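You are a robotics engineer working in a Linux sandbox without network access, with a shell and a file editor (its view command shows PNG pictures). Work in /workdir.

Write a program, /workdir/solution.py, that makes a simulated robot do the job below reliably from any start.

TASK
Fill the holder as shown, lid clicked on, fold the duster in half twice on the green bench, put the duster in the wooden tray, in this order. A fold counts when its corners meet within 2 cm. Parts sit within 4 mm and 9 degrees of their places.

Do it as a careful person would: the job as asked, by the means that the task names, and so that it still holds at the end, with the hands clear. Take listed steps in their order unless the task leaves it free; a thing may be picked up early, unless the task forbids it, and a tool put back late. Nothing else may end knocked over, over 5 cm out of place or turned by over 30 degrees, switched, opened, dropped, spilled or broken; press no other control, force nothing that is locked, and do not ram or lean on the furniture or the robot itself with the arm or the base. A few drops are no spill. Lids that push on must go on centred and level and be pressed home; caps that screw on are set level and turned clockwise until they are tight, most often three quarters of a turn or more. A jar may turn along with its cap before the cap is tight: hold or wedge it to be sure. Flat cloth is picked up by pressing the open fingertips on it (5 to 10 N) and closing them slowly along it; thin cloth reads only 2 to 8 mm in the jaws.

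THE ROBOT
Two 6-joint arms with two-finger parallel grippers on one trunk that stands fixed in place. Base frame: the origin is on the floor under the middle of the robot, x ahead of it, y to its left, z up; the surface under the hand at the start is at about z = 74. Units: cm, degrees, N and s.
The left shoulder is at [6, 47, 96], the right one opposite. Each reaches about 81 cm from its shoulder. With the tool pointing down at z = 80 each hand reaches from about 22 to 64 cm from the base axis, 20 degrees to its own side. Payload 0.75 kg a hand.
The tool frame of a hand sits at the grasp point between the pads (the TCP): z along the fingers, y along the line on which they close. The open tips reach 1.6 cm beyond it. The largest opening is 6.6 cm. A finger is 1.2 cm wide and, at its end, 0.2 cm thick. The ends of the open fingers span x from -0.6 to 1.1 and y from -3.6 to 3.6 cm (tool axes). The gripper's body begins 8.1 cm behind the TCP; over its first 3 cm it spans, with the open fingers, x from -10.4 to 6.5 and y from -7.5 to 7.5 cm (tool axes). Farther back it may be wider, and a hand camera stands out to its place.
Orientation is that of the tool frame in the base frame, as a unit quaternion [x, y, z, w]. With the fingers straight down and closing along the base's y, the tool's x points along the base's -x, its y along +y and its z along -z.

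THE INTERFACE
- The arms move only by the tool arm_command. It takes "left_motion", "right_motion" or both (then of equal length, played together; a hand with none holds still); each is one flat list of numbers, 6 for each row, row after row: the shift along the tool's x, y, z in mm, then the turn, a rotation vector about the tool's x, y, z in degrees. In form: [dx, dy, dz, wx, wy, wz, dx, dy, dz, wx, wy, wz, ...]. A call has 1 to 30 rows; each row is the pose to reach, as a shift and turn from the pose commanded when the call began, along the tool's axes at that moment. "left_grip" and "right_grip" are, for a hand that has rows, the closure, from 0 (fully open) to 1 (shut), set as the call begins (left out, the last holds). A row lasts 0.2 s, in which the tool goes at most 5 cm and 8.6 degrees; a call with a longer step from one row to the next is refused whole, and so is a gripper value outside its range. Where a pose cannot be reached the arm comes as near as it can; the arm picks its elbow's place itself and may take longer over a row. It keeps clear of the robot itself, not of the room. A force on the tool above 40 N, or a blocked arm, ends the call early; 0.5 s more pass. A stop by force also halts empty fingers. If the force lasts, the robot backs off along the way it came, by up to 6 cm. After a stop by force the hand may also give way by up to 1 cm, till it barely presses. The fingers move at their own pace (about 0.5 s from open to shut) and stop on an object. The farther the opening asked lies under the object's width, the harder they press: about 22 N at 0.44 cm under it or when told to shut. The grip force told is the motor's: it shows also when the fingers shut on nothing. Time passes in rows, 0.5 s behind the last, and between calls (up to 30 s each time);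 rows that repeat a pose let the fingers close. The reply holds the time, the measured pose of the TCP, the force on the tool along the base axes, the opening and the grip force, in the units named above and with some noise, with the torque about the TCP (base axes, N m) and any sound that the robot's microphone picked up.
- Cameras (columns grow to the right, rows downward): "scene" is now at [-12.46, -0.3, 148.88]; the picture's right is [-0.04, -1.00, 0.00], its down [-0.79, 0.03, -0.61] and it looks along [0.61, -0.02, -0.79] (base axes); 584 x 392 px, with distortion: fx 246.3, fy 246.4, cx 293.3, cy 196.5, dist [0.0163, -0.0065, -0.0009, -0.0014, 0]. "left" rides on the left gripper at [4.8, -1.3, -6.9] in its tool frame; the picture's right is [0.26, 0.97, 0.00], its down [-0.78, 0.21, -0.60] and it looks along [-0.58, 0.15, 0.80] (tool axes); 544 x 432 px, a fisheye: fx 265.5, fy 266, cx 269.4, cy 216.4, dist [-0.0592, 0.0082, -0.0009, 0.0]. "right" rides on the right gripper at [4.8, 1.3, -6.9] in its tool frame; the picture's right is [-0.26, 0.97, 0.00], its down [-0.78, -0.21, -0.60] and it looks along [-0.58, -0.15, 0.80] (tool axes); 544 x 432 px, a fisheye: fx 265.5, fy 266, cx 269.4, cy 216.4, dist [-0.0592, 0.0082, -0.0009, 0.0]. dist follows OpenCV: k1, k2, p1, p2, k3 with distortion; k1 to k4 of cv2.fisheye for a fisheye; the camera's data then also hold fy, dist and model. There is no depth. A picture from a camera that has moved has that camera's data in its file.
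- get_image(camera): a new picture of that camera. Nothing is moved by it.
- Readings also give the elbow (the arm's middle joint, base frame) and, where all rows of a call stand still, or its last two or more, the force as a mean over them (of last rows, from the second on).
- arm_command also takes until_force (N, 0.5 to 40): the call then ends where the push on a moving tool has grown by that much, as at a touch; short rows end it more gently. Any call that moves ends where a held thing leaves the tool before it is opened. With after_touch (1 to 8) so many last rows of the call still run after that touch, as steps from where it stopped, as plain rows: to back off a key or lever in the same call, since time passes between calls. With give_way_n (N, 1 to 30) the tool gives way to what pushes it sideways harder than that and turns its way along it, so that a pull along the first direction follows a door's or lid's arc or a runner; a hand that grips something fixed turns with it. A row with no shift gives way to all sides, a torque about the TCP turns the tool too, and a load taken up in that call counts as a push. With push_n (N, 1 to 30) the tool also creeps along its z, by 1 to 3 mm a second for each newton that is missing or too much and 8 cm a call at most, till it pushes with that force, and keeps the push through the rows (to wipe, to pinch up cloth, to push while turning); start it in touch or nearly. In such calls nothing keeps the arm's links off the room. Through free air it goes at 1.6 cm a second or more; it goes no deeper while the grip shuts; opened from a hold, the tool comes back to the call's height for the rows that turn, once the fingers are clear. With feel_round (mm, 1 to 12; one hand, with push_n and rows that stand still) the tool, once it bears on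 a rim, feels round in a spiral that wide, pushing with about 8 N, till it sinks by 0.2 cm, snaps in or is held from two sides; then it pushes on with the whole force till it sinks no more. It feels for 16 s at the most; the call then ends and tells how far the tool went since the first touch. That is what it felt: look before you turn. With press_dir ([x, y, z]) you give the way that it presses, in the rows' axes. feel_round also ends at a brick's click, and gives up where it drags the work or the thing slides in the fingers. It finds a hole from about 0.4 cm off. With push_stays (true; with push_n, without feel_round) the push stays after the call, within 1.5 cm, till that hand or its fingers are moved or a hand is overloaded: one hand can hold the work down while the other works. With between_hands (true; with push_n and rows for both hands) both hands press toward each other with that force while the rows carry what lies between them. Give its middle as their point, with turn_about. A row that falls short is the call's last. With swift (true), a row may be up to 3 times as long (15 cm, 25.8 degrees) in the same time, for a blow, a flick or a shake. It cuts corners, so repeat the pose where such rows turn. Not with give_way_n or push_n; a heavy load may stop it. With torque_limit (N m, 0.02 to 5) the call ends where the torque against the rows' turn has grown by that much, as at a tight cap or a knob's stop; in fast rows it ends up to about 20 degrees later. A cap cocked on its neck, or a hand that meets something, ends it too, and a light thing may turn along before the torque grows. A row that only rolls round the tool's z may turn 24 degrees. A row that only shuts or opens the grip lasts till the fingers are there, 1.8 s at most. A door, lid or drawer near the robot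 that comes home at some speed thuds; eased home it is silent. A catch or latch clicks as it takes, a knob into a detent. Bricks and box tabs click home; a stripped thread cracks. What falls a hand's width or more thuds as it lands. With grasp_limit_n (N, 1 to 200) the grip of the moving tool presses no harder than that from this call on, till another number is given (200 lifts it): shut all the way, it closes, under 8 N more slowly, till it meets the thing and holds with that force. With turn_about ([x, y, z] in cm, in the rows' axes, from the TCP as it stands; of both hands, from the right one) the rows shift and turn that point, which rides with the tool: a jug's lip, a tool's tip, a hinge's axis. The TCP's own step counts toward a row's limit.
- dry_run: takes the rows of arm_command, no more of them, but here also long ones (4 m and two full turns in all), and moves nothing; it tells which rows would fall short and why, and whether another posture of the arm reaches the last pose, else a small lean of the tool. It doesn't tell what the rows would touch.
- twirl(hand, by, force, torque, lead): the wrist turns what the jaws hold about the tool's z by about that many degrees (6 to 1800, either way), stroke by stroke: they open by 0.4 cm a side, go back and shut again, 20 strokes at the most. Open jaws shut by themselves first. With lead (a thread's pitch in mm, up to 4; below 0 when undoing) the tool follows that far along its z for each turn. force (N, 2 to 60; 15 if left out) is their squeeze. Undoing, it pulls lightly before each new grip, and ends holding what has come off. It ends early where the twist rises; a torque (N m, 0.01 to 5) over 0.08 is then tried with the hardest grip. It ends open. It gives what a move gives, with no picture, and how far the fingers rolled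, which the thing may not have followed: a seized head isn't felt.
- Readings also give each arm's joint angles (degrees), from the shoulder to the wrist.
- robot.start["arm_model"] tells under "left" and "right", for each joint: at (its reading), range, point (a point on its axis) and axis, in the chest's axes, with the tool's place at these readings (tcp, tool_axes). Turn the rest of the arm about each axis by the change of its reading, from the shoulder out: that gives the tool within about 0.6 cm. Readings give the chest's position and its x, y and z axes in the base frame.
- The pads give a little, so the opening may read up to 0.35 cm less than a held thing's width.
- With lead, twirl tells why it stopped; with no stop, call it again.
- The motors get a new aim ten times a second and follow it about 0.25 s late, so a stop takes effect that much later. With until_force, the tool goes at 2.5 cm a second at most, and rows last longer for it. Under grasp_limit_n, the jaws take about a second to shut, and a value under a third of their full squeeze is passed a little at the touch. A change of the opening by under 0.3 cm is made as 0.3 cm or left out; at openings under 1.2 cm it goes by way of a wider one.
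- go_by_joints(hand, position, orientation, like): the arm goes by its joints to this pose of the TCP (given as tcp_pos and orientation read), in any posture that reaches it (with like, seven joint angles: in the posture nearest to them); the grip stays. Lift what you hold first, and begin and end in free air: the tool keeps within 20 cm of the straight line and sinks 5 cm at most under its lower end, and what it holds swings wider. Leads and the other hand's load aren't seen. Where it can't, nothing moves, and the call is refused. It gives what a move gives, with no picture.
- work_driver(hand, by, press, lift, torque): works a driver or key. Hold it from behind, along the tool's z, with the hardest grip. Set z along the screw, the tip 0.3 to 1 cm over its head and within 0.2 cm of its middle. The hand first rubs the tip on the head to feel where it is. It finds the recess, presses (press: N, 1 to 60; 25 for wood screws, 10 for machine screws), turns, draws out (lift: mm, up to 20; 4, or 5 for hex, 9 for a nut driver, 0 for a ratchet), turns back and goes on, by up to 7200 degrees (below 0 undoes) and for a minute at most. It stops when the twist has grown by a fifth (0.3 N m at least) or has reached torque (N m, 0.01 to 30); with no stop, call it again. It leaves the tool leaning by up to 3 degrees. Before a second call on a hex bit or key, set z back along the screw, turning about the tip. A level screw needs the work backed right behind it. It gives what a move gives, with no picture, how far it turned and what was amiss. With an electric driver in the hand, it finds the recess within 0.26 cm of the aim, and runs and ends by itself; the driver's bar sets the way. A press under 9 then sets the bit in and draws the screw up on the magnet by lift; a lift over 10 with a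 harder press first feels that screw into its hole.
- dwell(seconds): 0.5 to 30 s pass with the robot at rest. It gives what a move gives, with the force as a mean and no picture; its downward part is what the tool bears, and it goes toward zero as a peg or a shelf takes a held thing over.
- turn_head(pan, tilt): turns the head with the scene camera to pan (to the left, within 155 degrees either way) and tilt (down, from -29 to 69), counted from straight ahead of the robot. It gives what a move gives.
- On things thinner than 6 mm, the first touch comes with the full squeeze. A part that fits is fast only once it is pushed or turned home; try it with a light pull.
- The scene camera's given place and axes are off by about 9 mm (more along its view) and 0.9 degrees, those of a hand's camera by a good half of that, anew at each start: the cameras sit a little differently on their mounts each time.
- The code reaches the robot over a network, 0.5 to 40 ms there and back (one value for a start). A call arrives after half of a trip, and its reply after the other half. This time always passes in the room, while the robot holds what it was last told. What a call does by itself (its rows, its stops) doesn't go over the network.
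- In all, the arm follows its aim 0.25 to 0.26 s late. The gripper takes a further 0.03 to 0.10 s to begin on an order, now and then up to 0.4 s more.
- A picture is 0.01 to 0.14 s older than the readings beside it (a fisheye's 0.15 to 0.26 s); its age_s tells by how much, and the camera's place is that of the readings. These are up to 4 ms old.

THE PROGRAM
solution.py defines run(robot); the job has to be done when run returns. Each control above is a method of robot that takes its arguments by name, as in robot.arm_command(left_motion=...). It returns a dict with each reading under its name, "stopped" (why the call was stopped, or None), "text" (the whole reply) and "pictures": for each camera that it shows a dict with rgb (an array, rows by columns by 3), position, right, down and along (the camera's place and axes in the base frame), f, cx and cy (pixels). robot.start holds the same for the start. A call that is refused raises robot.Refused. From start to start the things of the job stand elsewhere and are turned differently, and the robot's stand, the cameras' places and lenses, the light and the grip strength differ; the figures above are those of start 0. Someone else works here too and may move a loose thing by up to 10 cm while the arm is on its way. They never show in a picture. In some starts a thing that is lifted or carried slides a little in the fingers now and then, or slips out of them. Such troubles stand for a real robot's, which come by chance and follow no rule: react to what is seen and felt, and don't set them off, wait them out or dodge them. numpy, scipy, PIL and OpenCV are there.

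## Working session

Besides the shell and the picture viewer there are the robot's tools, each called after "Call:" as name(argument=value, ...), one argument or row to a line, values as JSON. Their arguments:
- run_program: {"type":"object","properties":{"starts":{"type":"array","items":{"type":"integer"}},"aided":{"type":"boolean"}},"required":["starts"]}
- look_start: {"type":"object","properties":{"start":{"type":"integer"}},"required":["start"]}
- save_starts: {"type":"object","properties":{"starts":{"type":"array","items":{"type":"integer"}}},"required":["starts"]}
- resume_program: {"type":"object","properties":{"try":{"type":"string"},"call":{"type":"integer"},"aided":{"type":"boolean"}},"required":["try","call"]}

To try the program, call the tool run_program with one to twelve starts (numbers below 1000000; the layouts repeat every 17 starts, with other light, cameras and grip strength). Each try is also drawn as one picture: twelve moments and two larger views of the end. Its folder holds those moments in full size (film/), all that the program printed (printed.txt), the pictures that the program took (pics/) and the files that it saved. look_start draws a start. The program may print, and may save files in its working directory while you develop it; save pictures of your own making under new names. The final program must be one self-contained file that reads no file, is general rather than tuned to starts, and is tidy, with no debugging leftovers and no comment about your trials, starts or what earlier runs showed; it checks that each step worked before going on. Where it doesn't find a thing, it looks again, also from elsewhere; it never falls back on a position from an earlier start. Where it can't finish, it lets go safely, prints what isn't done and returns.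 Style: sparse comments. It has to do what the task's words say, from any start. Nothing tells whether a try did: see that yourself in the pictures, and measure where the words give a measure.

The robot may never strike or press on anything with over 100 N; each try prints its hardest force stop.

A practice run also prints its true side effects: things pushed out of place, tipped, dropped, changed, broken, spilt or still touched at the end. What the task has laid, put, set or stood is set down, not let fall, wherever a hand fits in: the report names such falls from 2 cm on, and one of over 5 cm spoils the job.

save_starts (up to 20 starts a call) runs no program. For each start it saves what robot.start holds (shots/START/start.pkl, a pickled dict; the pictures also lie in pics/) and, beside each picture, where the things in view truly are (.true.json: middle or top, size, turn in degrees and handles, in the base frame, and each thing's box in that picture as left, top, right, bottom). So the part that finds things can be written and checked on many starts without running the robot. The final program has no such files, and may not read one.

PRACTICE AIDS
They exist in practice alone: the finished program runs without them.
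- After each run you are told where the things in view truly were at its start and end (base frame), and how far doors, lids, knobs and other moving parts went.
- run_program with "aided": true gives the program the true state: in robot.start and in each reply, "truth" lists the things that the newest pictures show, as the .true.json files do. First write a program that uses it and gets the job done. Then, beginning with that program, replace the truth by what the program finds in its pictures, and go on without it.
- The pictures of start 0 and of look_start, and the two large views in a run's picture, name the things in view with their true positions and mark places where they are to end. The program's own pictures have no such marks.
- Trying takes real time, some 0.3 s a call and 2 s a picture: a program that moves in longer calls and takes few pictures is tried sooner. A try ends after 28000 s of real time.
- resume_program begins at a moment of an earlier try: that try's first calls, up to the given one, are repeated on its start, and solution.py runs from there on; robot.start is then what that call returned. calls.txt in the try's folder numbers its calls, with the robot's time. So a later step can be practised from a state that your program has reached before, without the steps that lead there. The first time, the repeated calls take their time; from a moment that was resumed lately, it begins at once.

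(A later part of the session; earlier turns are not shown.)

```bash
cd /workdir && cat mk.sh && wc -l src/*.py && cat src/fold.py
```

```text
cd /workdir/src; cat core.py vision.py survey.py cell.py fill.py cloth.py fold.py main.py dev.py $1.py > ../solution.py; cd ..; python -c "import solution"
   225 src/cell.py
    90 src/cloth.py
    53 src/cloth_old.py
   298 src/core.py
    92 src/dev.py
    25 src/e1.py
    16 src/e10.py
    33 src/e11.py
    29 src/e12.py
    51 src/e13.py
    55 src/e14.py
    21 src/e14_.py
    68 src/e15.py
    34 src/e15_.py
    75 src/e16.py
    13 src/e16_.py
     5 src/e17.py
    43 src/e18.py
    45 src/e19.py
    23 src/e2.py
    16 src/e20.py
    29 src/e21.py
    16 src/e22.py
     5 src/e23.py
     5 src/e24.py
    31 src/e25.py
    24 src/e26.py
     4 src/e27.py
     3 src/e28.py
    13 src/e29.py
    24 src/e3.py
    14 src/e30.py
    24 src/e4.py
    43 src/e5.py
    39 src/e6.py
     9 src/e7.py
     7 src/e8.py
    16 src/e9.py
   288 src/fill.py
   400 src/fold.py
   314 src/fold_049.py
   319 src/fold_067.py
   223 src/fold_old.py
   238 src/g.py
    17 src/main.py
   101 src/survey.py
    20 src/t_all.py
    50 src/t_b1.py
    42 src/t_b2.py
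    78 src/t_c.py
    21 src/t_cal.py
    40 src/t_cloth1.py
    16 src/t_fill.py
    17 src/t_fold.py
    17 src/t_hand.py
    24 src/t_model.py
    22 src/t_mot.py
    62 src/tow_t.py
     7 src/v1.py
     7 src/v2.py
     5 src/v3.py
   524 src/vision.py
  4468 total


PINCH = 4.5
INSET = 2.35
LOOKOUT = Pose(-10.5 * UP)
SLANTS = (0, -6, 10, -10, 18, -18, 25, -25, 32, -32, 38, -38, 44, -44)
NEAREST = 21.5


def crease_between(left, right):
    """The frame of a fold line: midway between the spots, its y toward the left hand's."""
    return standing(*(left + right)[:2] / 2, heading(left - right) - 90)


def pinch_spots(edges, first=3.0, second=3.0):
    a, b = (edge.mean(0) for edge in edges)
    return np.array([a + first * unit(b - a), b + second * unit(a - b)])


def extents(corners):
    """The outline's length ahead and across."""
    sides = np.linalg.norm(corners - np.roll(corners, 1, 0), axis=1)
    return sides[::2].mean(), sides[1::2].mean()


class Folder:
    """Folds by pinching the fold line at both ends, lifting till the halves hang together and laying them down."""

    def __init__(self, cell):
        self.cell, self.rig = cell, cell.rig
        self.left, self.right = self.arms = cell.rig.arms
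        self.hand, self.fist = hand_points(PINCH), hand_points(0.5)
        self.side = self.brink = self.view = self.outline = None
        self.folds, self.misses = 0, 0

    # ------------------------------------------------------------ planning

    def is_free(self, frame, xs, ys):
        """Whether this rectangle lies on the bench, clear of what stands there."""
        spots = frame(lattice(xs, ys, [0.0], 1.0))
        bench = sample(self.view.likeness("green yellow straw"), self.view.project(spots))
        near = spots[:, 0] < spots[:, 0].min() + 4
        return (bench[near] > 0.3).mean() > 0.97 and self.cell.clearance([Pose(1.5 * UP)], spots) > 0.8

    def grips(self, arm, spot, frames, ways, *without):
        """Those ways (lean and yaw) to hold the fingertips at spot that the arm can keep through the frames."""
        body = self.hand[self.hand[:, 2] < -6]
        for lean, yaw in ways:
            tool = fingertips(spot, downward(yaw, lean))
            poses = [frames[0] @ tool @ LOOKOUT] + [frame @ tool for frame in frames]
            hands = [self.hand] * 2 + [self.fist] * (len(poses) - 3) + [self.hand]
            if tool(body)[:, 2].min() > 1.3 and arm.spans(poses) and arm.keeps_to(poses) and \
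                    all(self.cell.clearance([pose], hand, *without) > 1.3 for pose, hand in zip(poses, hands)):
                yield tool

    def has_gap(self):
        """Whether the duster can hang between the robot and the bench."""
        return self.brink - 1.5 > NEAREST

    def stations(self, crease, landing):
        """The frames that the fold line passes from the bench up and round, and those on its way down."""
        drop = self.side / 2 - 2
        # The hem is drawn over the bench's edge, or else swept along the bench, so that all layers lie flat.
        x, z = (self.brink - 2.5, drop - 5) if self.has_gap() else (NEAREST, drop + 0.8)
        start, end = np.array([x - landing.p[0], 0, z]), np.array([drop - 2, 0, 4.0])
        down = [landing @ Pose(start + (end - start) * (t, 0, t ** 1.8)) for t in np.linspace(0, 1, 5)]
        over = down[0].at_height(BENCH + drop + 2.8)
        top = crease.shifted(4 * unit((over.p - crease.p) * (1, 1, 0))).at_height(over.p[2])
        return [crease, crease.shifted(6 * UP)] + [top.toward(over, share) for share in np.linspace(0, 1, 5)], down

    def plan_hands(self, spots, frames, layered=False):
        """Tool poses at two spots that keep the hands within reach and clear of each other through the frames."""
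        ways = [itertools.product(SLANTS, (yaw, -yaw)) for yaw in (-90, 90)]
        if layered:
            ways[0] = itertools.product((15, 20, 25), [-90])
        options = [self.grips(arm, spot, frames, way) for arm, spot, way in zip(self.arms, frames[0].inverse()(spots), ways)]
        firsts = [next(choices, None) for choices in options]
        if not all(firsts):
            return None
        options = [[first, *itertools.islice(choices, 8)] for first, choices in zip(firsts, options)]
        for ranks in sorted(itertools.product(*(range(len(choices)) for choices in options)), key=sum):
            pair = [choices[rank] for choices, rank in zip(options, ranks)]
            clouds = [[(tool @ back)(self.hand) for tool in pair] for back in (Pose(), LOOKOUT)]
            if all(cKDTree(a).query(b, distance_upper_bound=3.0)[0].min() > 1.9 for a, b in clouds):
                return {arm: frames[0] @ tool for arm, tool in zip(self.arms, pair)}

    def plan_fold(self, spots, landing, layered=False):
        return self.plan_hands(spots, sum(self.stations(crease_between(*spots), landing), []), layered)

    def plan_second(self, near, far):
        """The landing and the hands for a strip with these long edges."""
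        spots, quarter = pinch_spots([near, far], 1.2, INSET), self.side / 4
        if self.plan_hands(spots, [crease_between(*spots)], True):
            for landing in (standing(near.mean(0)[0] + dx, y) for dx in (0, 2, -2) for y in (-5, -8, -2, 1, -11)):
                if self.is_free(landing, (-2, 2 * quarter + 1), (-quarter - 1, quarter + 1)):
                    hands = self.plan_fold(spots, landing, True)
                    if hands and self.plan_tow(landing @ Pose(quarter * AHEAD), self.handle(quarter)):
                        return landing, hands

    def landings(self):
        """Places for the first fold that leave the second one within reach."""
        half = self.side / 2
        places = sorted(itertools.product(np.arange(25, 44, 1.5), np.arange(-13, 13, 1.5)), key=lambda p: np.hypot(p[0] - 29.5, p[1] + 5))
        for landing in (standing(*place) for place in places):
            # The strip never lands quite where it is meant to.
            strips = [[landing([[dx, half + dy, 0], [dx, dy - half, 0]]) + slip * AHEAD for dx in (0.5, half)] for slip, dy in ((1, 1), (-0.5, 0))]
            if self.is_free(landing, (-2, half + 1), (-half - 0.5, half + 0.5)) and all(self.plan_second(*strip) for strip in strips):
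                yield landing

    def shifts(self, corners):
        """The moves by which the duster could be drawn over the bench, the shortest first."""
        yield 0 * AHEAD
        for shift in (turn([0, 0, way]) @ AHEAD * far for far in (3, 6, 9, 12) for way in (180, 155, 205, 135, 225, 90, -90, 0)):
            moved = corners + shift
            border = np.linspace(moved, np.roll(moved, 1, 0), 20).reshape(-1, 3)
            if self.cell.clearance([Pose(3 * UP)], border) > 0.5 and self.is_free(standing(*moved[:2].mean(0)[:2]), (1, 3), (-5, 5)):
                yield shift

    def plan_first(self, corners):
        """How far the duster must be drawn in first, the landing and the hands."""
        landings = list(itertools.islice(self.landings(), 3))
        for shift, landing in itertools.product(self.shifts(corners), landings):
            hands = self.plan_fold(pinch_spots([corners[[0, 3]], corners[[1, 2]]]) + shift, landing)
            if hands:
                return shift, landing, hands
        raise Trouble("the duster lies where the hands can't fold it")

    def handle(self, reach):
        """Where the packet is gripped, in its own frame, if its last fold line is that far from its middle."""
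        return np.array([reach - 2.1, -2.0, 0.0])

    def plan_tow(self, packet, spot):
        """Frames and a grip that draw the packet into the tray by a spot on it; it follows like a trailer on its axle."""
        tray = self.cell.tray
        axle = standing(*(-0.16 * (self.side / 2) ** 2 * spot / (spot @ spot))[:2], heading(spot), 0)
        start, t = packet @ axle, np.linspace(0, 1, 25)[:, None]
        goals = [tray.pose @ Pose(R=turn([0, 0, yaw])) @ Pose(-0.8 * AHEAD) @ axle for yaw in range(0, 360, 90)]
        far = np.linalg.norm(goals[0].p - start.p)
        for goal in sorted(goals, key=lambda g: abs(wrap(heading(g.R[:, 0]) - heading(g.p - start.p if far > 12 else start.R[:, 0]))))[:2]:
            bend = min(8.0, 0.3 * np.linalg.norm(goal.p - start.p))
            knots = np.array([start.p, start.p + bend * start.R[:, 0], goal.p - bend * goal.R[:, 0], goal.p])
            curve = np.hstack([(1 - t) ** 3, 3 * t * (1 - t) ** 2, 3 * t * t * (1 - t), t ** 3]) @ knots
            ways = np.hstack([(1 - t) ** 2, 2 * t * (1 - t), t * t]) @ np.diff(knots, axis=0)
            frames = [standing(*p[:2], heading(way)) @ axle.inverse() for p, way in zip(curve, ways)]
            outside = np.minimum.accumulate([tray.depth_outside(tray.pose.inverse()(frame(spot) + 1.5 * UP)) for frame in frames])
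            rises = np.minimum(np.interp(outside, [1, 8], [7, 1.2]), np.interp(np.linalg.norm(curve - goal.p, axis=1), [0, 7], [1.5, 7]))
            frames = [packet] + [frame.shifted(rise * UP) for frame, rise in zip(frames, rises)]
            for tool in self.grips(self.right, spot, frames, itertools.product(SLANTS, (90, -90)), tray):
                points = tray.pose.inverse()(np.concatenate([(frame @ tool)(hand_points(2.4)) for frame in frames]))
                if (np.abs(np.abs(points[points[:, 2] < tray.height + 0.8, :2]).max(1) - tray.half[0] + 0.35) > 1.0).all():
                    return frames, tool

    # ------------------------------------------------------------ seeing

    def survey(self, pan=0):
        self.rig.call("turn_head", pan=pan, tilt=52)
        self.view = self.cell.look()
        self.brink = self.brink or bench_edge(self.view)
        self.outline = Outline(self.view, self.cell.clutter())
        SNAP(self, "outline area %.0f ext %.1f %.1f" % (self.outline.area, *extents(self.outline.corners)), ())
        return self.outline

    def check_unmoved(self):
        if not Outline(self.cell.look(), self.cell.clutter()).lies_within(self.outline):
            raise Setback("the duster no longer lies where it lay")

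    def find_rim(self, view, edge, inward, depth):
        """The frame on an edge midway between the borders on both sides, as they run at that depth."""
        outline, across = Outline(view, self.cell.clutter()), np.cross(UP, inward)
        ends = [outline.crossing(edge.mean(0) + depth * inward, way) for way in (across, -across)]
        middles = [end - way * self.side / 2 for end, way in zip(ends, (across, -across)) if end is not None]
        rim = outline.crossing(np.mean(middles, 0), -inward, 2.5) if middles else None
        if rim is None or np.linalg.norm(rim - edge.mean(0)) > 3.5:
            raise Setback("the duster's edge is not where it should be")
        print("  rim", rim[:2], "ends", len(middles), np.ptp(np.array(middles) @ across))
        return standing(*rim[:2], heading(inward))

    def aim_at_layers(self, view, rim, tool):
        """The tool with its heel on the lower layer, which juts out, and its toe on the upper one."""
        lower, upper = layer_edges(view, rim, (-PINCH / 2, PINCH / 2))
        depths = np.maximum(upper - 0.33 - 0.15 * self.misses, lower + 0.3)
        print("  band", lower, upper - lower)
        R = turn([0, 0, np.clip(np.degrees((depths[0] - depths[1]) / PINCH), -4, 4)]) @ tool.R
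        return Pose(rim(depths.mean() * AHEAD) - R @ HEEL, R)

    def is_lifted(self, rim):
        """Whether the left hand's camera sees the bare bench under that part of the edge."""
        view = self.cell.look(self.left)
        tones = sample(view.tones @ YELLOWNESS, view.project(rim(lattice((0.4, 0.9), (-0.6, 0.6), [0.1], 0.15))))
        print("  lifted", (tones > 0.15).mean())
        return (tones > 0.15).mean() < 0.7

    # ------------------------------------------------------------ handling

    def bear(self, arm, tool, force=7.0):
        """Sets both fingertips on the cloth evenly and presses with the shoulder and elbow, which keeps them level."""
        rig = self.rig
        rig.go(arm, tool.shifted(1.2 * UP), within=0.2)
        if arm.pose.gap(tool)[0] > 2.5:
            raise Setback(f"the {arm.side} hand can't get to the duster")
        goal, trim, extra = tool.shifted(0.2 * UP), np.zeros(6), 1.0
        for attempt in range(7):
            q = arm.posture(goal, arm.q)
            if q is None:
                break
            pose, axes, points = arm.chain(q)
            lever = -np.cross(axes, pose.p - points)[:, 2]
            slack = DEAD_BAND * np.clip(lever / 8, -1, 1)
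            lifted = arm.joint_path([goal.shifted(0.3 * UP)], q)[0] - slack
            load = extra * (lever * force / STIFFNESS + slack)
            rig.aim(arm, [lifted + trim] * (2 if attempt else 0) + [q + share * load + trim for share in (0.5, 0.8, 1, 1, 1)])
            tilt = np.degrees(np.arcsin(arm.pose.R[2, 1]))
            if 0.6 * force < arm.force[2] < 1.6 * force and abs(tilt) < 0.22:
                break
            goal = goal.at_height(arm.pose.p[2])
            extra += 0.2 * (int(arm.force[2] < 0.6 * force) - int(arm.force[2] > 1.6 * force))
            gain = np.cross(axes, tool.R[:, 1])[:, 2] * (0, 0, 0, 1, 1, 0)
            trim -= 0.8 * tilt * gain / (gain @ gain)
        print('   bear', attempt, arm.pose.p - tool.p, 'tilt', tilt, 'F', arm.force)

    def hover(self, tools):
        """Brings the hands over the duster, the right one from its own side."""
        self.rig.grip(self.arms, PINCH)
        self.cell.travel(self.left, tools[self.left], floor=84)
        self.cell.travel(self.right, tools[self.right].shifted(-10 * LEFT), floor=84)
        self.rig.go(self.right, tools[self.right])

    def withdraw(self):
        for arm in self.arms:
            for shift in (8 * UP, 5 * UP + 3 * unit(arm.shoulder - arm.pose.p)):
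                if arm.pose.p[2] < BENCH + 9:
                    with suppress(NoWay):
                        self.rig.go(arm, arm.pose.shifted(shift), step=1.5)
        with suppress(NoWay):
            self.rig.together({arm: [arm.pose.shifted(2 * UP + 7 * unit(arm.shoulder * LEFT))] for arm in self.arms})
        self.cell.park(*self.arms)

    def draw(self, corners, shift):
        """Slides the duster by pressing both hands on it behind its near edge."""
        inward, across = unit(corners[3] - corners[0]), unit(corners[0] - corners[1])
        shift = shift + unit(shift)
        for depth in (5, 7, 9, 11):
            spots = corners[:2].mean(0) + depth * inward + np.outer((10, -10), across)
            frame = crease_between(*spots)
            hands = self.plan_hands(spots, [frame, frame.shifted(shift), frame.shifted(shift + 10 * UP), frame.shifted(8 * UP)])
            if hands:
                self.hover({arm: tool.shifted(8 * UP) for arm, tool in hands.items()})
                self.rig.together({arm: [tool.shifted(1.5 * UP)] for arm, tool in hands.items()})
                self.check_unmoved()
                for arm, tool in hands.items():
                    self.bear(arm, tool, 5.0)
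                self.rig.together({arm: [arm.pose.shifted(shift * share - 0.4 * UP) for share in (0.1, 1)] for arm in self.arms},
                                  step=0.7, pressing=True)
                return
        raise Trouble("the duster can't be drawn within reach")

    def trailing(self, arm, frame, tool, tilt):
        """The tool in that frame, its fingers trailing by as much of tilt as the arm allows."""
        for angle in np.linspace(tilt, 0, 11):
            pose = frame @ Pose(R=turn([0, angle, 0])) @ tool
            if not angle or arm.spans([pose]) and arm.posture(pose) is not None and self.cell.clearance([pose], self.hand) > 1.3:
                return pose

    def carry(self, hands, frames, tilts=None):
        tilts = np.zeros((len(frames), 2)) if tilts is None else tilts
        goals = {arm: [self.trailing(arm, frame, hands[arm], tilt) for frame, tilt in zip(frames, column)]
                 for arm, column in zip(self.arms, np.transpose(tilts))}
        reply = self.rig.together(goals)
        return not reply["stopped"] and all(arm.pose.gap(goals[arm][-1])[0] < 2 and arm.width > 0.08 for arm in self.arms)

    def pinch(self, edges, hands, layered):
        """Pinches the fold line at both ends and lifts it a little; gives its frame and the tools in that frame."""
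        rig = self.rig
        self.hover({arm: tool @ LOOKOUT for arm, tool in hands.items()})
        inward = unit(edges[1].mean(0) - edges[0].mean(0))
        views = [self.cell.look(arm) for arm in self.arms]
        rims = [self.find_rim(*row) for row in zip(views, edges, (inward, -inward), (2.0, 6.5) if layered else (2.5, 2.5))]
        tools = {arm: fingertips(rim(INSET * AHEAD), hands[arm].R) for arm, rim in zip(self.arms, rims)}
        if layered:
            tools[self.left] = self.aim_at_layers(views[0], rims[0], hands[self.left])
        rig.together({arm: [tool @ Pose(-2.5 * UP)] for arm, tool in tools.items()})
        self.check_unmoved()
        for arm, tool in tools.items():
            self.bear(arm, tool)
        rig.grip(self.arms, 0, grasp_limit_n=30)
        SNAP(self, "pinched", ("left", "right") if layered else ())
        crease = crease_between(*(tool(FINGERTIP) for tool in tools.values()))
        hands = {arm: crease.inverse() @ tool for arm, tool in tools.items()}
        if self.carry(hands, [crease.shifted(3 * UP)]) and (not layered or self.is_lifted(rims[0])):
            return crease, hands
        self.misses += layered and self.left.width > 0.08
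        # Opening the fingers on the bench spreads the ridge out again.
        rig.together({arm: [tool.shifted(-0.3 * UP)] for arm, tool in tools.items()}, step=0.8, pressing=True)
        rig.grip(self.arms, OPEN)
        raise Setback("the duster is not in both hands")

    def fold(self, edges, landing, hands, layered):
        crease, hands = self.pinch(edges, hands, layered)
        up, down = self.stations(crease, landing)
        tilts = np.zeros((len(down), 2))
        if layered:
            # Trailing fingers bend the layers less, so that the upper ones don't run long.
            tilts = np.outer([0.3, 0.7, 1, 1, 1], (25, 15)) if self.has_gap() else np.linspace((45, 45), (25, 15), len(down))
        try:
            held = self.carry(hands, up[1:])
            SNAP(self, "hanging", ())
            held &= self.carry(hands, down, tilts)
        finally:
            if max(arm.pose.p[2] for arm in self.arms) > BENCH + 9:
                self.carry(hands, down[-1:])
            self.rig.grip(self.arms, 3.3)
        self.carry(hands, [down[-1] @ Pose((1, 0, 4))])
        if not held:
            raise Setback("the duster has slipped from a hand")

    def fold_first(self, corners):
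        shift, landing, hands = self.plan_first(corners)
        print("plan", shift, landing.p, DESC(hands))
        if shift.any():
            self.draw(corners, shift)
        else:
            self.fold([corners[[0, 3]], corners[[1, 2]]], landing, hands, False)

    def fold_second(self, corners):
        for shift in self.shifts(corners):
            plan = self.plan_second(corners[:2] + shift, corners[2:] + shift)
            if plan:
                print("plan", shift, plan[0].p, DESC(plan[1]))
                return self.draw(corners, shift) if shift.any() else self.fold([corners[:2], corners[2:]], *plan, True)
        raise Trouble("the folded duster lies where the hands can't fold it again")

    def tow(self, packet):
        """Grips the packet by its last fold line, which is ahead in its frame, and draws it into the tray."""
        cell, rig, arm = self.cell, self.rig, self.right
        plan = self.plan_tow(packet, self.handle(self.side / 4))
        if not plan:
            raise Trouble("the folded duster lies where the hand can't draw it into the tray")
        rig.grip(arm, OPEN)
        cell.travel(arm, packet @ plan[1] @ LOOKOUT, floor=82)
        rim = Outline(cell.look(arm), cell.clutter(), packet.p[2] + 1.0).crossing(packet(self.handle(2.1)) * (1, 1, 0) + BENCH * UP, packet.R[:, 0])
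        if rim is None:
            raise Setback("the duster's fold is not to be seen")
        spot = self.handle(packet.inverse()(rim)[0])
        frames, tool = self.plan_tow(packet, spot) or plan
        grip = fingertips(packet(spot) + 0.3 * UP, packet.R @ tool.R)
        print("tow", packet.p, spot, DESC({arm: grip}), heading(frames[-1].R[:, 0]))
        rig.go(arm, grip.shifted(4 * UP))
        self.check_unmoved()
        rig.go(arm, grip, step=1.2, within=0.15)
        rig.grip(arm, 0, grasp_limit_n=30)
        SNAP(self, "gripped", ("right",))
        try:
            if arm.width < 0.08 or rig.go(arm, *[frame @ tool for frame in frames[1:]], step=2.0)["stopped"]:
                raise Setback("the folded duster is not in the hand")
            SNAP(self, "towed", ("right",))
        finally:
            rig.grip(arm, 2.4)
        return frames[-1]

    # ------------------------------------------------------------ the steps

    def count_folds(self, outline):
        """How often the duster is folded, going by its outline."""
        shares = np.array(extents(outline.corners)) / self.side
        for folds, shape in enumerate(((1, 1), (0.5, 1), (0.5, 0.5))):
            if np.abs(shares / shape - 1).max() < 0.2 and outline.area > 0.8 * np.prod(shares * self.side):
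                return folds
        raise Trouble("the duster lies rumpled")

    def fold_twice(self):
        self.side = max(extents(self.survey().corners)) + 0.2
        for _ in range(10):
            folds = self.count_folds(self.outline)
            if folds == 2:
                return
            try:
                self.fold_second(self.outline.box()) if folds else self.fold_first(self.outline.corners)
            except Setback as setback:
                print("  SETBACK", setback)
            self.withdraw()
            self.survey()
        raise Trouble("the duster can't be picked up")

    def stow(self):
        tray, yaw = self.cell.tray, 0.0
        for _ in range(5):
            corners = self.outline.corners
            inside = np.abs(tray.pose.inverse()(corners)[:, :2]).max()
            print("inside", inside, tray.half)
            if inside < tray.half[0] - 0.3:
                return
            sides = corners[[3, 2]] - corners[[0, 1]]
            yaw += wrap(heading(sides.sum(0) + np.cross(corners[0] + corners[3] - corners[1] - corners[2], UP)) - yaw, 90)
            try:
                yaw = heading(self.tow(standing(*corners.mean(0)[:2], yaw)).R[:, 0])
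            except Setback as setback:
                print("  SETBACK", setback)
            self.withdraw()
            self.survey(-25)
        raise Trouble("the duster does not lie inside the tray")
```

```bash
cd /workdir && cat src/core.py src/cell.py
```

```text
"""Fills the polish holder, folds the duster twice and lays it in the tray (cm, degrees, N)."""
import itertools
from contextlib import suppress

import cv2
import numpy as np
from scipy.spatial import cKDTree
from scipy.spatial.transform import Rotation

BENCH = 74.0
AHEAD, LEFT, UP = np.eye(3)
OPEN = 6.6
TIP = 1.65


class Trouble(Exception):
    """A step that could not be done."""


class Setback(Trouble):
    """A step that went wrong and is worth another try."""


class NoWay(Setback):
    """A move that the arm can't make; nothing has been moved."""


# ---------------------------------------------------------------- geometry

def turn(vector):
    return cv2.Rodrigues(np.radians(np.asarray(vector, float)))[0]


def turn_of(matrix):
    return Rotation.from_matrix(matrix).as_rotvec(degrees=True)


def unit(v):
    v = np.asarray(v, float)
    return v / (np.linalg.norm(v, axis=-1, keepdims=True) + 1e-12)


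def heading(v):
    return float(np.degrees(np.arctan2(v[1], v[0])))


def wrap(angle, period=360.0):
    return (angle + period / 2) % period - period / 2


class Pose:
    def __init__(self, p=(0, 0, 0), R=None):
        self.p = np.array(p, float)
        self.R = np.eye(3) if R is None else np.array(R, float)

    def __matmul__(self, other):
        return Pose(self(other.p), self.R @ other.R)

    def __call__(self, points):
        return np.asarray(points, float) @ self.R.T + self.p

    def inverse(self):
        return Pose(-self.R.T @ self.p, self.R.T)

    def shifted(self, shift):
        return Pose(self.p + shift, self.R)

    def at_height(self, z):
        return Pose([self.p[0], self.p[1], z], self.R)

    def nudged(self, x):
        return Pose(self.p + x[:3], turn(x[3:6]) @ self.R)

    def toward(self, other, share):
        spin = turn_of(other.R @ self.R.T)
        return Pose(self.p + share * (other.p - self.p), turn(share * spin) @ self.R)

    def gap(self, other):
        return np.linalg.norm(other.p - self.p), np.linalg.norm(turn_of(other.R @ self.R.T))


def standing(x, y, yaw=0.0, z=BENCH):
    return Pose([x, y, z], turn([0, 0, yaw]))


def downward(yaw=0.0, lean=0.0):
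    """Tool axes with the fingers down, the camera facing yaw and the tips swung that way by lean."""
    return turn([0, 0, yaw]) @ turn([0, -lean, 0]) @ np.diag([-1.0, 1.0, -1.0])


def line(a, b, step=3.0):
    far, spin = a.gap(b)
    n = int(max(1, np.ceil(far / step), np.ceil(spin / 5.5)))
    return [a.toward(b, (i + 1) / n) for i in range(n)]


# ---------------------------------------------------------------- arms

JOINTS = [0, 1, 3, 4, 5, 6]
DEAD_BAND = np.array([0.27, 0.63, 0.38, 0.04, 0.04, 0.28])
SAG = np.array([0.0, -0.27, 0.0, 0.0, 0.0, 0.0])


class Arm:
    """Kinematics of one arm, with the joint and camera offsets that calibration finds."""

    def __init__(self, start, side):
        model = start["arm_model"][side]
        chest = Pose(start["chest position"], np.array(start["chest axes"]).T)
        self.side = side
        self.zero = np.array(model["at"])[JOINTS]
        self.limits = np.array(model["range"])[JOINTS]
        self.points = chest(np.array(model["point"])[JOINTS])
        self.axes = unit(np.array(model["axis"])[JOINTS] @ chest.R.T)
        tool_axes = Rotation.from_matrix(np.array(model["tool_axes"]).T).as_matrix()
        self.tool = chest @ Pose(model["tcp"], tool_axes)
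        self.shoulder = self.points[1]
        self.wrist = self.tool.inverse()(self.points[4])
        self.span = np.linalg.norm(np.diff(self.points[[1, 2, 4]], axis=0), axis=1).sum()
        self.offsets = np.zeros(6)
        self.lag = np.zeros(6)
        self.read(start)
        self.mount = self.forward(self.q).inverse() @ camera_pose(start["pictures"][side])
        self.eye = self.mount

    def read(self, reply):
        side = self.side
        told = Pose(reply[side + "_tcp_pos"], Rotation.from_quat(reply[side + "_orientation"]).as_matrix())
        self.q = self.solve(told, np.array(reply[side + "_joint angles"])[JOINTS])[0]
        self.width = reply[side + "_width"]
        self.force = np.array(reply.get(side + "_mean force", reply[side + "_wrist_force"]))

    def chain(self, q):
        frame, axes, points = Pose(), [], []
        for axis, point, angle in zip(self.axes, self.points, q - self.zero):
            axes.append(frame.R @ axis)
            points.append(frame(point))
            R = turn(axis * angle)
            frame = frame @ Pose(point - R @ point, R)
        return frame @ self.tool, np.array(axes), np.array(points)

    def forward(self, q):
        return self.chain(q)[0]

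    def solve(self, goal, q):
        q = np.array(q, float)
        for _ in range(40):
            pose, axes, points = self.chain(q)
            J = np.c_[np.cross(axes, pose.p - points), 10 * axes].T
            error = np.r_[goal.p - pose.p, 10 * np.radians(turn_of(goal.R @ pose.R.T))]
            if np.abs(error).max() < 2e-3:
                return q, True
            step = np.degrees(np.linalg.solve(J.T @ J + 0.02 * np.eye(6), J.T @ error))
            q += step * min(1.0, 20.0 / np.abs(step).max())
        return q, False

    @property
    def pose(self):
        return self.forward(self.q + self.offsets)

    def posture(self, pose, seed=None, easy=False):
        """Joint readings that put the tool at pose, or None; easy leaves room for corrections."""
        if not self.spans([pose], 0.0):
            return None
        if seed is None:
            waist = heading(pose.p - self.shoulder) - heading(self.tool.p - self.shoulder)
            seed = np.array([self.zero[0] + waist * self.axes[0][2], 25, 85, 0, 70, 0.0])
            seed[5] = wrap(turn_of(self.forward(seed).R.T @ pose.R)[2] * (self.axes[5] @ self.tool.R[:, 2]))
        q, found = self.solve(pose, seed + self.offsets)
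        q = q - self.offsets
        spare = np.array([8, 4, 8, 12, 12, 12]) if easy else 1.5
        inside = (q > self.limits[:, 0] + spare).all() and (q < self.limits[:, 1] - spare).all()
        return q if found and inside and q[2] > (26 if easy else 9) and q[4] > (18 if easy else 8) else None

    def spans(self, poses, spare=0.75):
        return all(np.linalg.norm(pose(self.wrist) - self.shoulder) < self.span - spare for pose in poses)

    def keeps_to(self, poses):
        """Whether the arm can go through the poses without changing its posture."""
        q = None
        for pose in poses:
            q = self.posture(pose, q)
            if q is None or np.abs(q - self.limits.mean(1))[-1] > np.ptp(self.limits[-1]) / 2 - 10:
                return False
        return True

    def joint_path(self, poses, q=None):
        path, q = [], self.q if q is None else q
        for pose in poses:
            q = self.posture(pose, q)
            if q is None:
                raise NoWay(f"the {self.side} hand can't reach {pose.p.round(1)}")
            path.append(q)
        return path

    def rows(self, path, settle):
        """Rows that lead each joint by its dead band, so that the tool itself follows the path."""
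        last, lead, aims = self.q, np.zeros(6), []
        for q in path:
            lead = np.where(np.abs(q - last) > 0.02, np.sign(q - last) * DEAD_BAND, lead)
            aims.append(q + lead)
            last = q
        if settle:
            aims += [aims[-1], aims[-1], last]
        return self.aiming(aims)

    def aiming(self, aims):
        base = self.forward(self.q + self.lag + SAG).inverse()
        steps = [base @ self.forward(aim + SAG) for aim in aims]
        self.aim = aims[-1]
        return [float(v) for s in steps for v in np.r_[10 * s.p, turn_of(s.R)]]


def camera_pose(picture):
    axes = np.array([picture["right"], picture["down"], picture["along"]]).T
    return Pose(picture["position"], Rotation.from_matrix(axes).as_matrix())


class Rig:
    def __init__(self, robot):
        self.robot = robot
        self.left, self.right = Arm(robot.start, "left"), Arm(robot.start, "right")
        self.arms = (self.left, self.right)
        self.heard = ""

    def call(self, control, **arguments):
        try:
            reply = getattr(self.robot, control)(**arguments)
        except self.robot.Refused as refusal:
            raise Trouble(f"{control} was refused: {refusal}")
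        for arm in self.arms:
            arm.read(reply)
        self.heard += str(reply.get("heard") or "")
        return reply

    def play(self, paths, settle=True, pressing=False, **options):
        """Runs joint paths of equal length; pressing keeps what the arms fell short as their lag."""
        count = len(next(iter(paths.values())))
        for first in range(0, count, 26):
            final = first + 26 >= count
            motions = {arm.side + "_motion": arm.rows(path[first:first + 26], settle and final)
                       for arm, path in paths.items()}
            before = {arm: arm.q for arm in paths}
            reply = self.call("arm_command", **motions, **options)
            for arm, path in paths.items():
                if reply["stopped"]:
                    arm.lag = np.clip(arm.q - before[arm], -DEAD_BAND, DEAD_BAND)
                elif pressing or not (settle and final):
                    arm.lag = arm.aim - arm.q
                else:
                    arm.lag = np.clip(0.4 * (arm.aim - arm.q), -0.2, 0.2)
            if reply["stopped"]:
                break
        return reply

    def aim(self, arm, aims):
        """Gives the motors these angles as they are, to press with."""
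        reply = self.call("arm_command", **{arm.side + "_motion": arm.aiming(aims)})
        arm.lag = np.zeros(6) if reply["stopped"] else arm.aim - arm.q
        return reply

    def follow(self, arm, poses, step=3.0, **options):
        path, last = [], arm.pose
        for pose in poses:
            path += line(last, pose, step)
            last = pose
        return self.play({arm: arm.joint_path(path)}, **options)

    def together(self, goals, step=1.5, **options):
        """Moves the hands through their lists of poses in step with each other."""
        paths = {arm: [arm.pose] for arm in goals}
        for poses in zip(*goals.values()):
            n = max(len(line(path[-1], pose, step)) for path, pose in zip(paths.values(), poses))
            for path, pose in zip(paths.values(), poses):
                path += [path[-1].toward(pose, (i + 1) / n) for i in range(n)]
        return self.play({arm: arm.joint_path(path[1:]) for arm, path in paths.items()}, **options)

    def go(self, arm, *poses, within=None, **options):
        before = arm.force
        reply = self.follow(arm, poses, **options)
        for _ in range(4 if within else 0):
            far, spin = arm.pose.gap(poses[-1])
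            if reply["stopped"] or far + spin / 8 < within or np.linalg.norm(arm.force - before) > 8:
                break
            reply = self.follow(arm, poses[-1:])
        return reply

    def grip(self, arms, width, **options):
        for arm in [arms] if isinstance(arms, Arm) else arms:
            options.update({arm.side + "_motion": [0.0] * 6, arm.side + "_grip": float(np.clip(1 - width / OPEN, 0, 1))})
        return self.call("arm_command", **options)

    def push(self, arm, force, rows, **options):
        """Bears straight down with that force while the rows stand still."""
        down = [float(v) for v in -UP @ arm.pose.R]
        reply = self.call("arm_command", **{arm.side + "_motion": [0.0] * 6 * rows}, push_n=force, press_dir=down, **options)
        arm.lag = np.zeros(6)
        return reply


# ---------------------------------------------------------------- the bench and what stands on it

HEADROOM = 89.5


def lattice(xs, ys, zs, spacing=1.1):
    axes = [np.linspace(low, high, 1 + int(np.ceil((high - low) / spacing))) for low, high in (xs, ys)]
    return np.array(np.meshgrid(*axes, zs)).reshape(3, -1).T


def hand_points(width):
    """Points over the gripper, its camera and the wrist, in the tool frame."""
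    levels = [row[2] for row in FINGER][::-1]
    xs, ys = (np.array([row[i] for row in FINGER])[::-1] for i in (0, 1))
    finger = np.array([[x, y + width / 2, z] for z in np.arange(TIP, -6.6, -0.68)
                       for x in np.linspace(*(np.interp(z, levels, column) for column in xs.T), 4)
                       for y in (np.interp(z, levels, column) for column in ys.T)])
    rail, lens = lattice((-1.8, 1.9), (-7.7, 7.7), [-7.1, -9.9]), lattice((4, 6.5), (-3, 3), [-6.6])
    bracket, box = lattice((-3.6, -2.5), (-2.6, 2.6), [-8.1]), lattice((-10.8, -5), (-2.7, 2.7), [-9.3])
    return np.vstack([finger, finger * (1, -1, 1), rail, lens, bracket, box, lattice((-11.5, 4), (-3, 3), [-12, -18], 3)])


def lying(part, spot, yaw):
    """The part on its side over spot, its top toward yaw."""
    R = turn([0, 0, yaw]) @ turn([0, 90, 0])
    return Pose(spot + part.radius * UP - part.height / 2 * R[:, 2], R)


def is_lying(pose):
    return pose.R[2, 2] < 0.7


class Cell:
    """What the robot knows of the bench, and the moves that keep clear of it."""

    def __init__(self, robot):
        self.robot = robot
        self.rig = Rig(robot)
        self.holder, self.tray, self.leaflet = Holder(), Tray(), Leaflet()
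        self.parts = make_parts()
        self.seated = []
        self.survey = None

    def bodies(self, *without):
        return [body for body in (self.holder, self.tray, self.leaflet, *self.parts)
                if body.pose is not None and body not in without]

    def clutter(self):
        return self.bodies(self.holder, self.tray, self.leaflet)

    def look(self, arm=None):
        camera = arm.side if arm else "scene"
        view = View(self.robot.get_image(camera=camera)["pictures"][camera], arm)
        if self.survey and not arm:
            view.pose = self.survey.head_pose(view)
        return view

    def clearance(self, poses, points, *without):
        spots = np.concatenate([pose(points) for pose in poses])
        gaps = [body.depth_outside(body.pose.inverse()(spots)).min() for body in self.bodies(*without)]
        trunk = np.maximum(spots[:, 0] - 18, spots[:, 2] - 83.5).min()
        return min([trunk] + gaps)

    def leg(self, arm, q, goal, points, load, floor):
        """A joint path from q up, across and down, at the lowest height over floor that clears everything."""
        start = arm.forward(q + arm.offsets)
        for height in np.arange(max(floor, min(start.p[2], goal.p[2])), 108, 1.0):
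            up, over = (pose.at_height(max(height, pose.p[2])) for pose in (start, goal))
            first, last = arm.posture(up, q) if height > start.p[2] else q, arm.posture(over)
            if first is None or last is None:
                continue
            poses = [arm.forward(first + (last - first) * s + arm.offsets) for s in np.linspace(0, 1, 33)]
            far, spin = 32 * np.max([a.gap(b) for a, b in zip(poses, poses[1:])], 0)
            n = int(np.ceil(max(far / 3.5, spin / 6.5, np.abs(last - first).max() / 6, 1)))
            low = min(pose(points)[:, 2].min() for pose in poses)
            if low > max(BENCH + 1.2, floor - 3.5) and self.clearance(poses, points, load) > 1.3:
                rise = arm.joint_path(line(start, up), q) if height > start.p[2] + 0.3 else []
                fall = arm.joint_path(line(over, goal), last) if height > goal.p[2] + 0.3 else []
                return rise + [first + (last - first) * i / n for i in range(n + 1)] + fall

    def route(self, arm, goal, load, floor):
        """The direct way to goal, else one by a place nearer to the shoulder, where the arm can rise higher."""
        points = hand_points(arm.width)
        if load:
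            points = np.r_[points, load.held(load.solid())]
        path = self.leg(arm, arm.q, goal, points, load, floor)
        for end, yaw in [(end, yaw) for yaw in (0, 35, -35, 70, -70) for end in (goal, arm.pose)]:
            if path:
                return path
            via = end.shifted(11 * turn([0, 0, yaw]) @ unit((arm.shoulder - end.p) * (1, 1, 0)))
            if arm.posture(via) is not None and self.clearance(line(via.at_height(100), via, 1.5), points, load) > 1.3:
                first = self.leg(arm, arm.q, via, points, load, floor)
                second = first and self.leg(arm, first[-1], goal, points, load, floor)
                path = second and first + second
        raise NoWay(f"the {arm.side} hand has no clear way to {goal.p.round(1)}")

    def travel(self, arm, goal, load=None, floor=HEADROOM, **options):
        return self.rig.play({arm: self.route(arm, goal, load, floor)}, **options)

    def vantage(self, arm, spot, yaw=0.0, lean=0.0):
        """Moves to the nearest free pose to the one given, and takes a picture there."""
        back = unit((arm.shoulder - spot) * (1, 1, 0))
        for retreat in (0, 2, -2, 4, -4, 6, -6, 9, -9, 12, 16, 20):
            pose = Pose(spot + retreat * back, downward(yaw, lean))
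            if arm.spans([pose], 1.5) and arm.posture(pose) is not None and self.clearance([pose], hand_points(OPEN)) > 2.5:
                with suppress(NoWay):
                    self.travel(arm, pose)
                    break
        return self.look(arm)

    def park(self, *arms):
        for arm in arms:
            self.travel(arm, Pose([30, 1.1 * arm.shoulder[1], 102], downward()))

    # ------------------------------------------------------------ first looks

    def find_fixture(self, body, view, xs, ys, yaws):
        others = self.bodies(body)
        score, pose = search(body, [view], xs, ys, [turn([0, 0, yaw]) for yaw in yaws], others=others)
        pose = search_near(body, [view], pose, 1.5, 0.5, range(-6, 7, 2), others)[1]
        fits = [Fit(body, [view], pose, [2, 2, 1.5, 1, 1, 5], reaches) for reaches in ((8, 6, 4, 3, 2, 1.5), (4, 3, 2, 1.5))]
        fit = max(fits, key=lambda fit: fit.support)
        print(body.name, round(score, 2), round(fit.support, 2), fit.pose.p)
        if score > 0.1 and fit.support > 0.5:
            body.pose = standing(*view.on_plane(fit.pose.p, BENCH)[:2], heading(fit.pose.R[:, 0]))

    def take_stock(self):
        rig = self.rig
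        unsure = [arm for arm in rig.arms if not find_eye(View(self.robot.start["pictures"][arm.side], arm))]
        self.park(*rig.arms)
        for arm in unsure:
            find_eye(self.look(arm))
        self.survey = Survey(rig.arms)
        for pan, tilt in ((0, 48), (15, 42), (-15, 55)):
            rig.call("turn_head", pan=pan, tilt=tilt)
            view = self.look()
            if self.holder.pose is None:
                self.find_fixture(self.holder, view, np.arange(30, 76), np.arange(-5, 66), range(-40, 41, 10))
            if self.tray.pose is None:
                self.find_fixture(self.tray, view, np.arange(28, 76, 1.5), np.arange(-72, 10, 1.5), range(-45, 45, 9))
            if self.leaflet.pose is None:
                self.find_fixture(self.leaflet, view, np.arange(45, 105, 1.5), np.arange(-10, 70, 2), range(-36, 37, 6))
            for landmark in self.bodies(self.leaflet):
                self.survey.sight(view, landmark)
            if self.holder.pose and self.tray.pose:
                return view
        raise Trouble("the holder or the tray is not to be seen")

    def calibrate(self, arm, own, other):
        """Learns the arm's errors from looks at its own landmark and at the other arm's."""
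        views, seen = [], 0
        for landmark, stations in (own, other):
            for x, y, z, yaw, lean in stations:
                views.append(self.vantage(arm, landmark.pose.p + (x, y, z), yaw, lean))
                if self.survey.sight(views[-1], landmark, rough=seen < 3):
                    seen += 1
                    self.survey.solve()
            if seen < 3:
                raise Trouble(f"the {arm.side} hand's camera can't make out the {landmark.name}")
        print(arm.side, seen, arm.offsets, self.survey.sizes.round(1))
        for view in views:
            view.refresh()
        return views

    # ------------------------------------------------------------ loose parts

    def refine(self, part, views, guess, settled=True):
        """How well the views bear out the part near guess, and its pose there (None if they don't)."""
        others = self.bodies(part, self.leaflet)
        fallen = is_lying(guess)
        spread = [0.5, 0.5, 0.2, 0.4, 0.4, 4 if fallen or part.symmetry else 0.01]
        if fallen and not settled:
            spread[2:5] = 0.6, 6, 6
        yaws = (-8, -4, 0, 4, 8) if fallen and not settled else (0,)
        score, pose = search_near(part, views, guess, 0.6, 0.15, yaws, [o for o in others if o in self.parts])
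        yaws = range(-45, 45, 15) if part.symmetry and not (fallen or settled) else (0,)
        starts = [guess] + [spun(part, pose, yaw) for yaw in yaws]
        fit = best_fit(Fit(part, views, start, spread, (5, 3, 2, 2), others, part.height / 2 * UP) for start in starts)
        print("  refine", part.name, score, fit.support, fit.expected, fit.pose.p, fit.pose.R[:, 2] if fallen else heading(fit.pose.R[:, 0]))
        return score + fit.support, fit.pose if score > 0 and fit.support > 0.4 and score + fit.support > 0.8 else None

    def locate(self, part, views):
        """Looks for the part on the bench and on the holder, standing or else lying."""
        part.pose, holder = None, self.holder
        x, y, _ = holder.pose.p
        spots = lattice((max(20, x - 40), x + 20), (y - 38, y + 34), [BENCH], 0.7)
        spots[holder.depth_outside(holder.pose.inverse()(spots + UP)) < 0, 2] += holder.height
        others = self.bodies(holder, self.leaflet)
        for other in others:
            spots = spots[other.depth_outside(other.pose.inverse()(spots + 0.6 * UP)) > 0.6 * part.radius]
        scores = appearance(part, np.eye(3), spots, views)[0]
        found = [(0, None)]
        for _ in range(3):
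            if max(merit for merit, _ in found) < 1.25:
                spot = spots[scores.argmax()]
                scores[np.linalg.norm(spots - spot, axis=1) < 4] = -1
                found.append(self.refine(part, views, Pose(spot), False))
        if max(merit for merit, _ in found) < 1.25 and part.height > part.radius:
            green = np.mean([sample(view.likeness("green"), view.project(spots + part.radius * UP)) for view in views], 0)
            guesses = []
            for pose in (lying(part, 0, yaw) for yaw in range(0, 360, 12)):
                feet = spots[green < 0.6] + pose.p
                scores = appearance(part, pose.R, feet, views, others)[0]
                guesses.append((-scores.max(), Pose(feet[scores.argmax()], pose.R)))
            found += [self.refine(part, views, guess, False) for _, guess in sorted(guesses, key=lambda pair: pair[0])[:3]]
        pose = max(found, key=lambda pair: pair[0] * bool(pair[1]))[1]
        if pose and part.symmetry and is_lying(pose) and part.last_seen is not None:
            # A stick's ends look alike; its foot is the one nearer to where it stood.
            pose = min(pose, spun(part, pose, 180), key=lambda p: np.linalg.norm(p.p - part.last_seen))
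        if pose:
            part.pose, part.last_seen = pose, pose.p

    def missing(self, parts, view):
        """Those of the parts that ought to show in the view, but don't."""
        gone = []
        for part in parts:
            others = [other for other in self.bodies(part) if other in self.parts]
            share = appearance(part, part.pose.R, part.pose.p[None], [view], others)[1][0]
            score = search_near(part, [view], part.pose, 0.6, 0.3, others=others)[0]
            print("    review", part.name, share, score) if share > 0.3 and score < 0.3 else None
            if share > 0.4 and score < 0.0:
                gone.append(part)
        return gone
```

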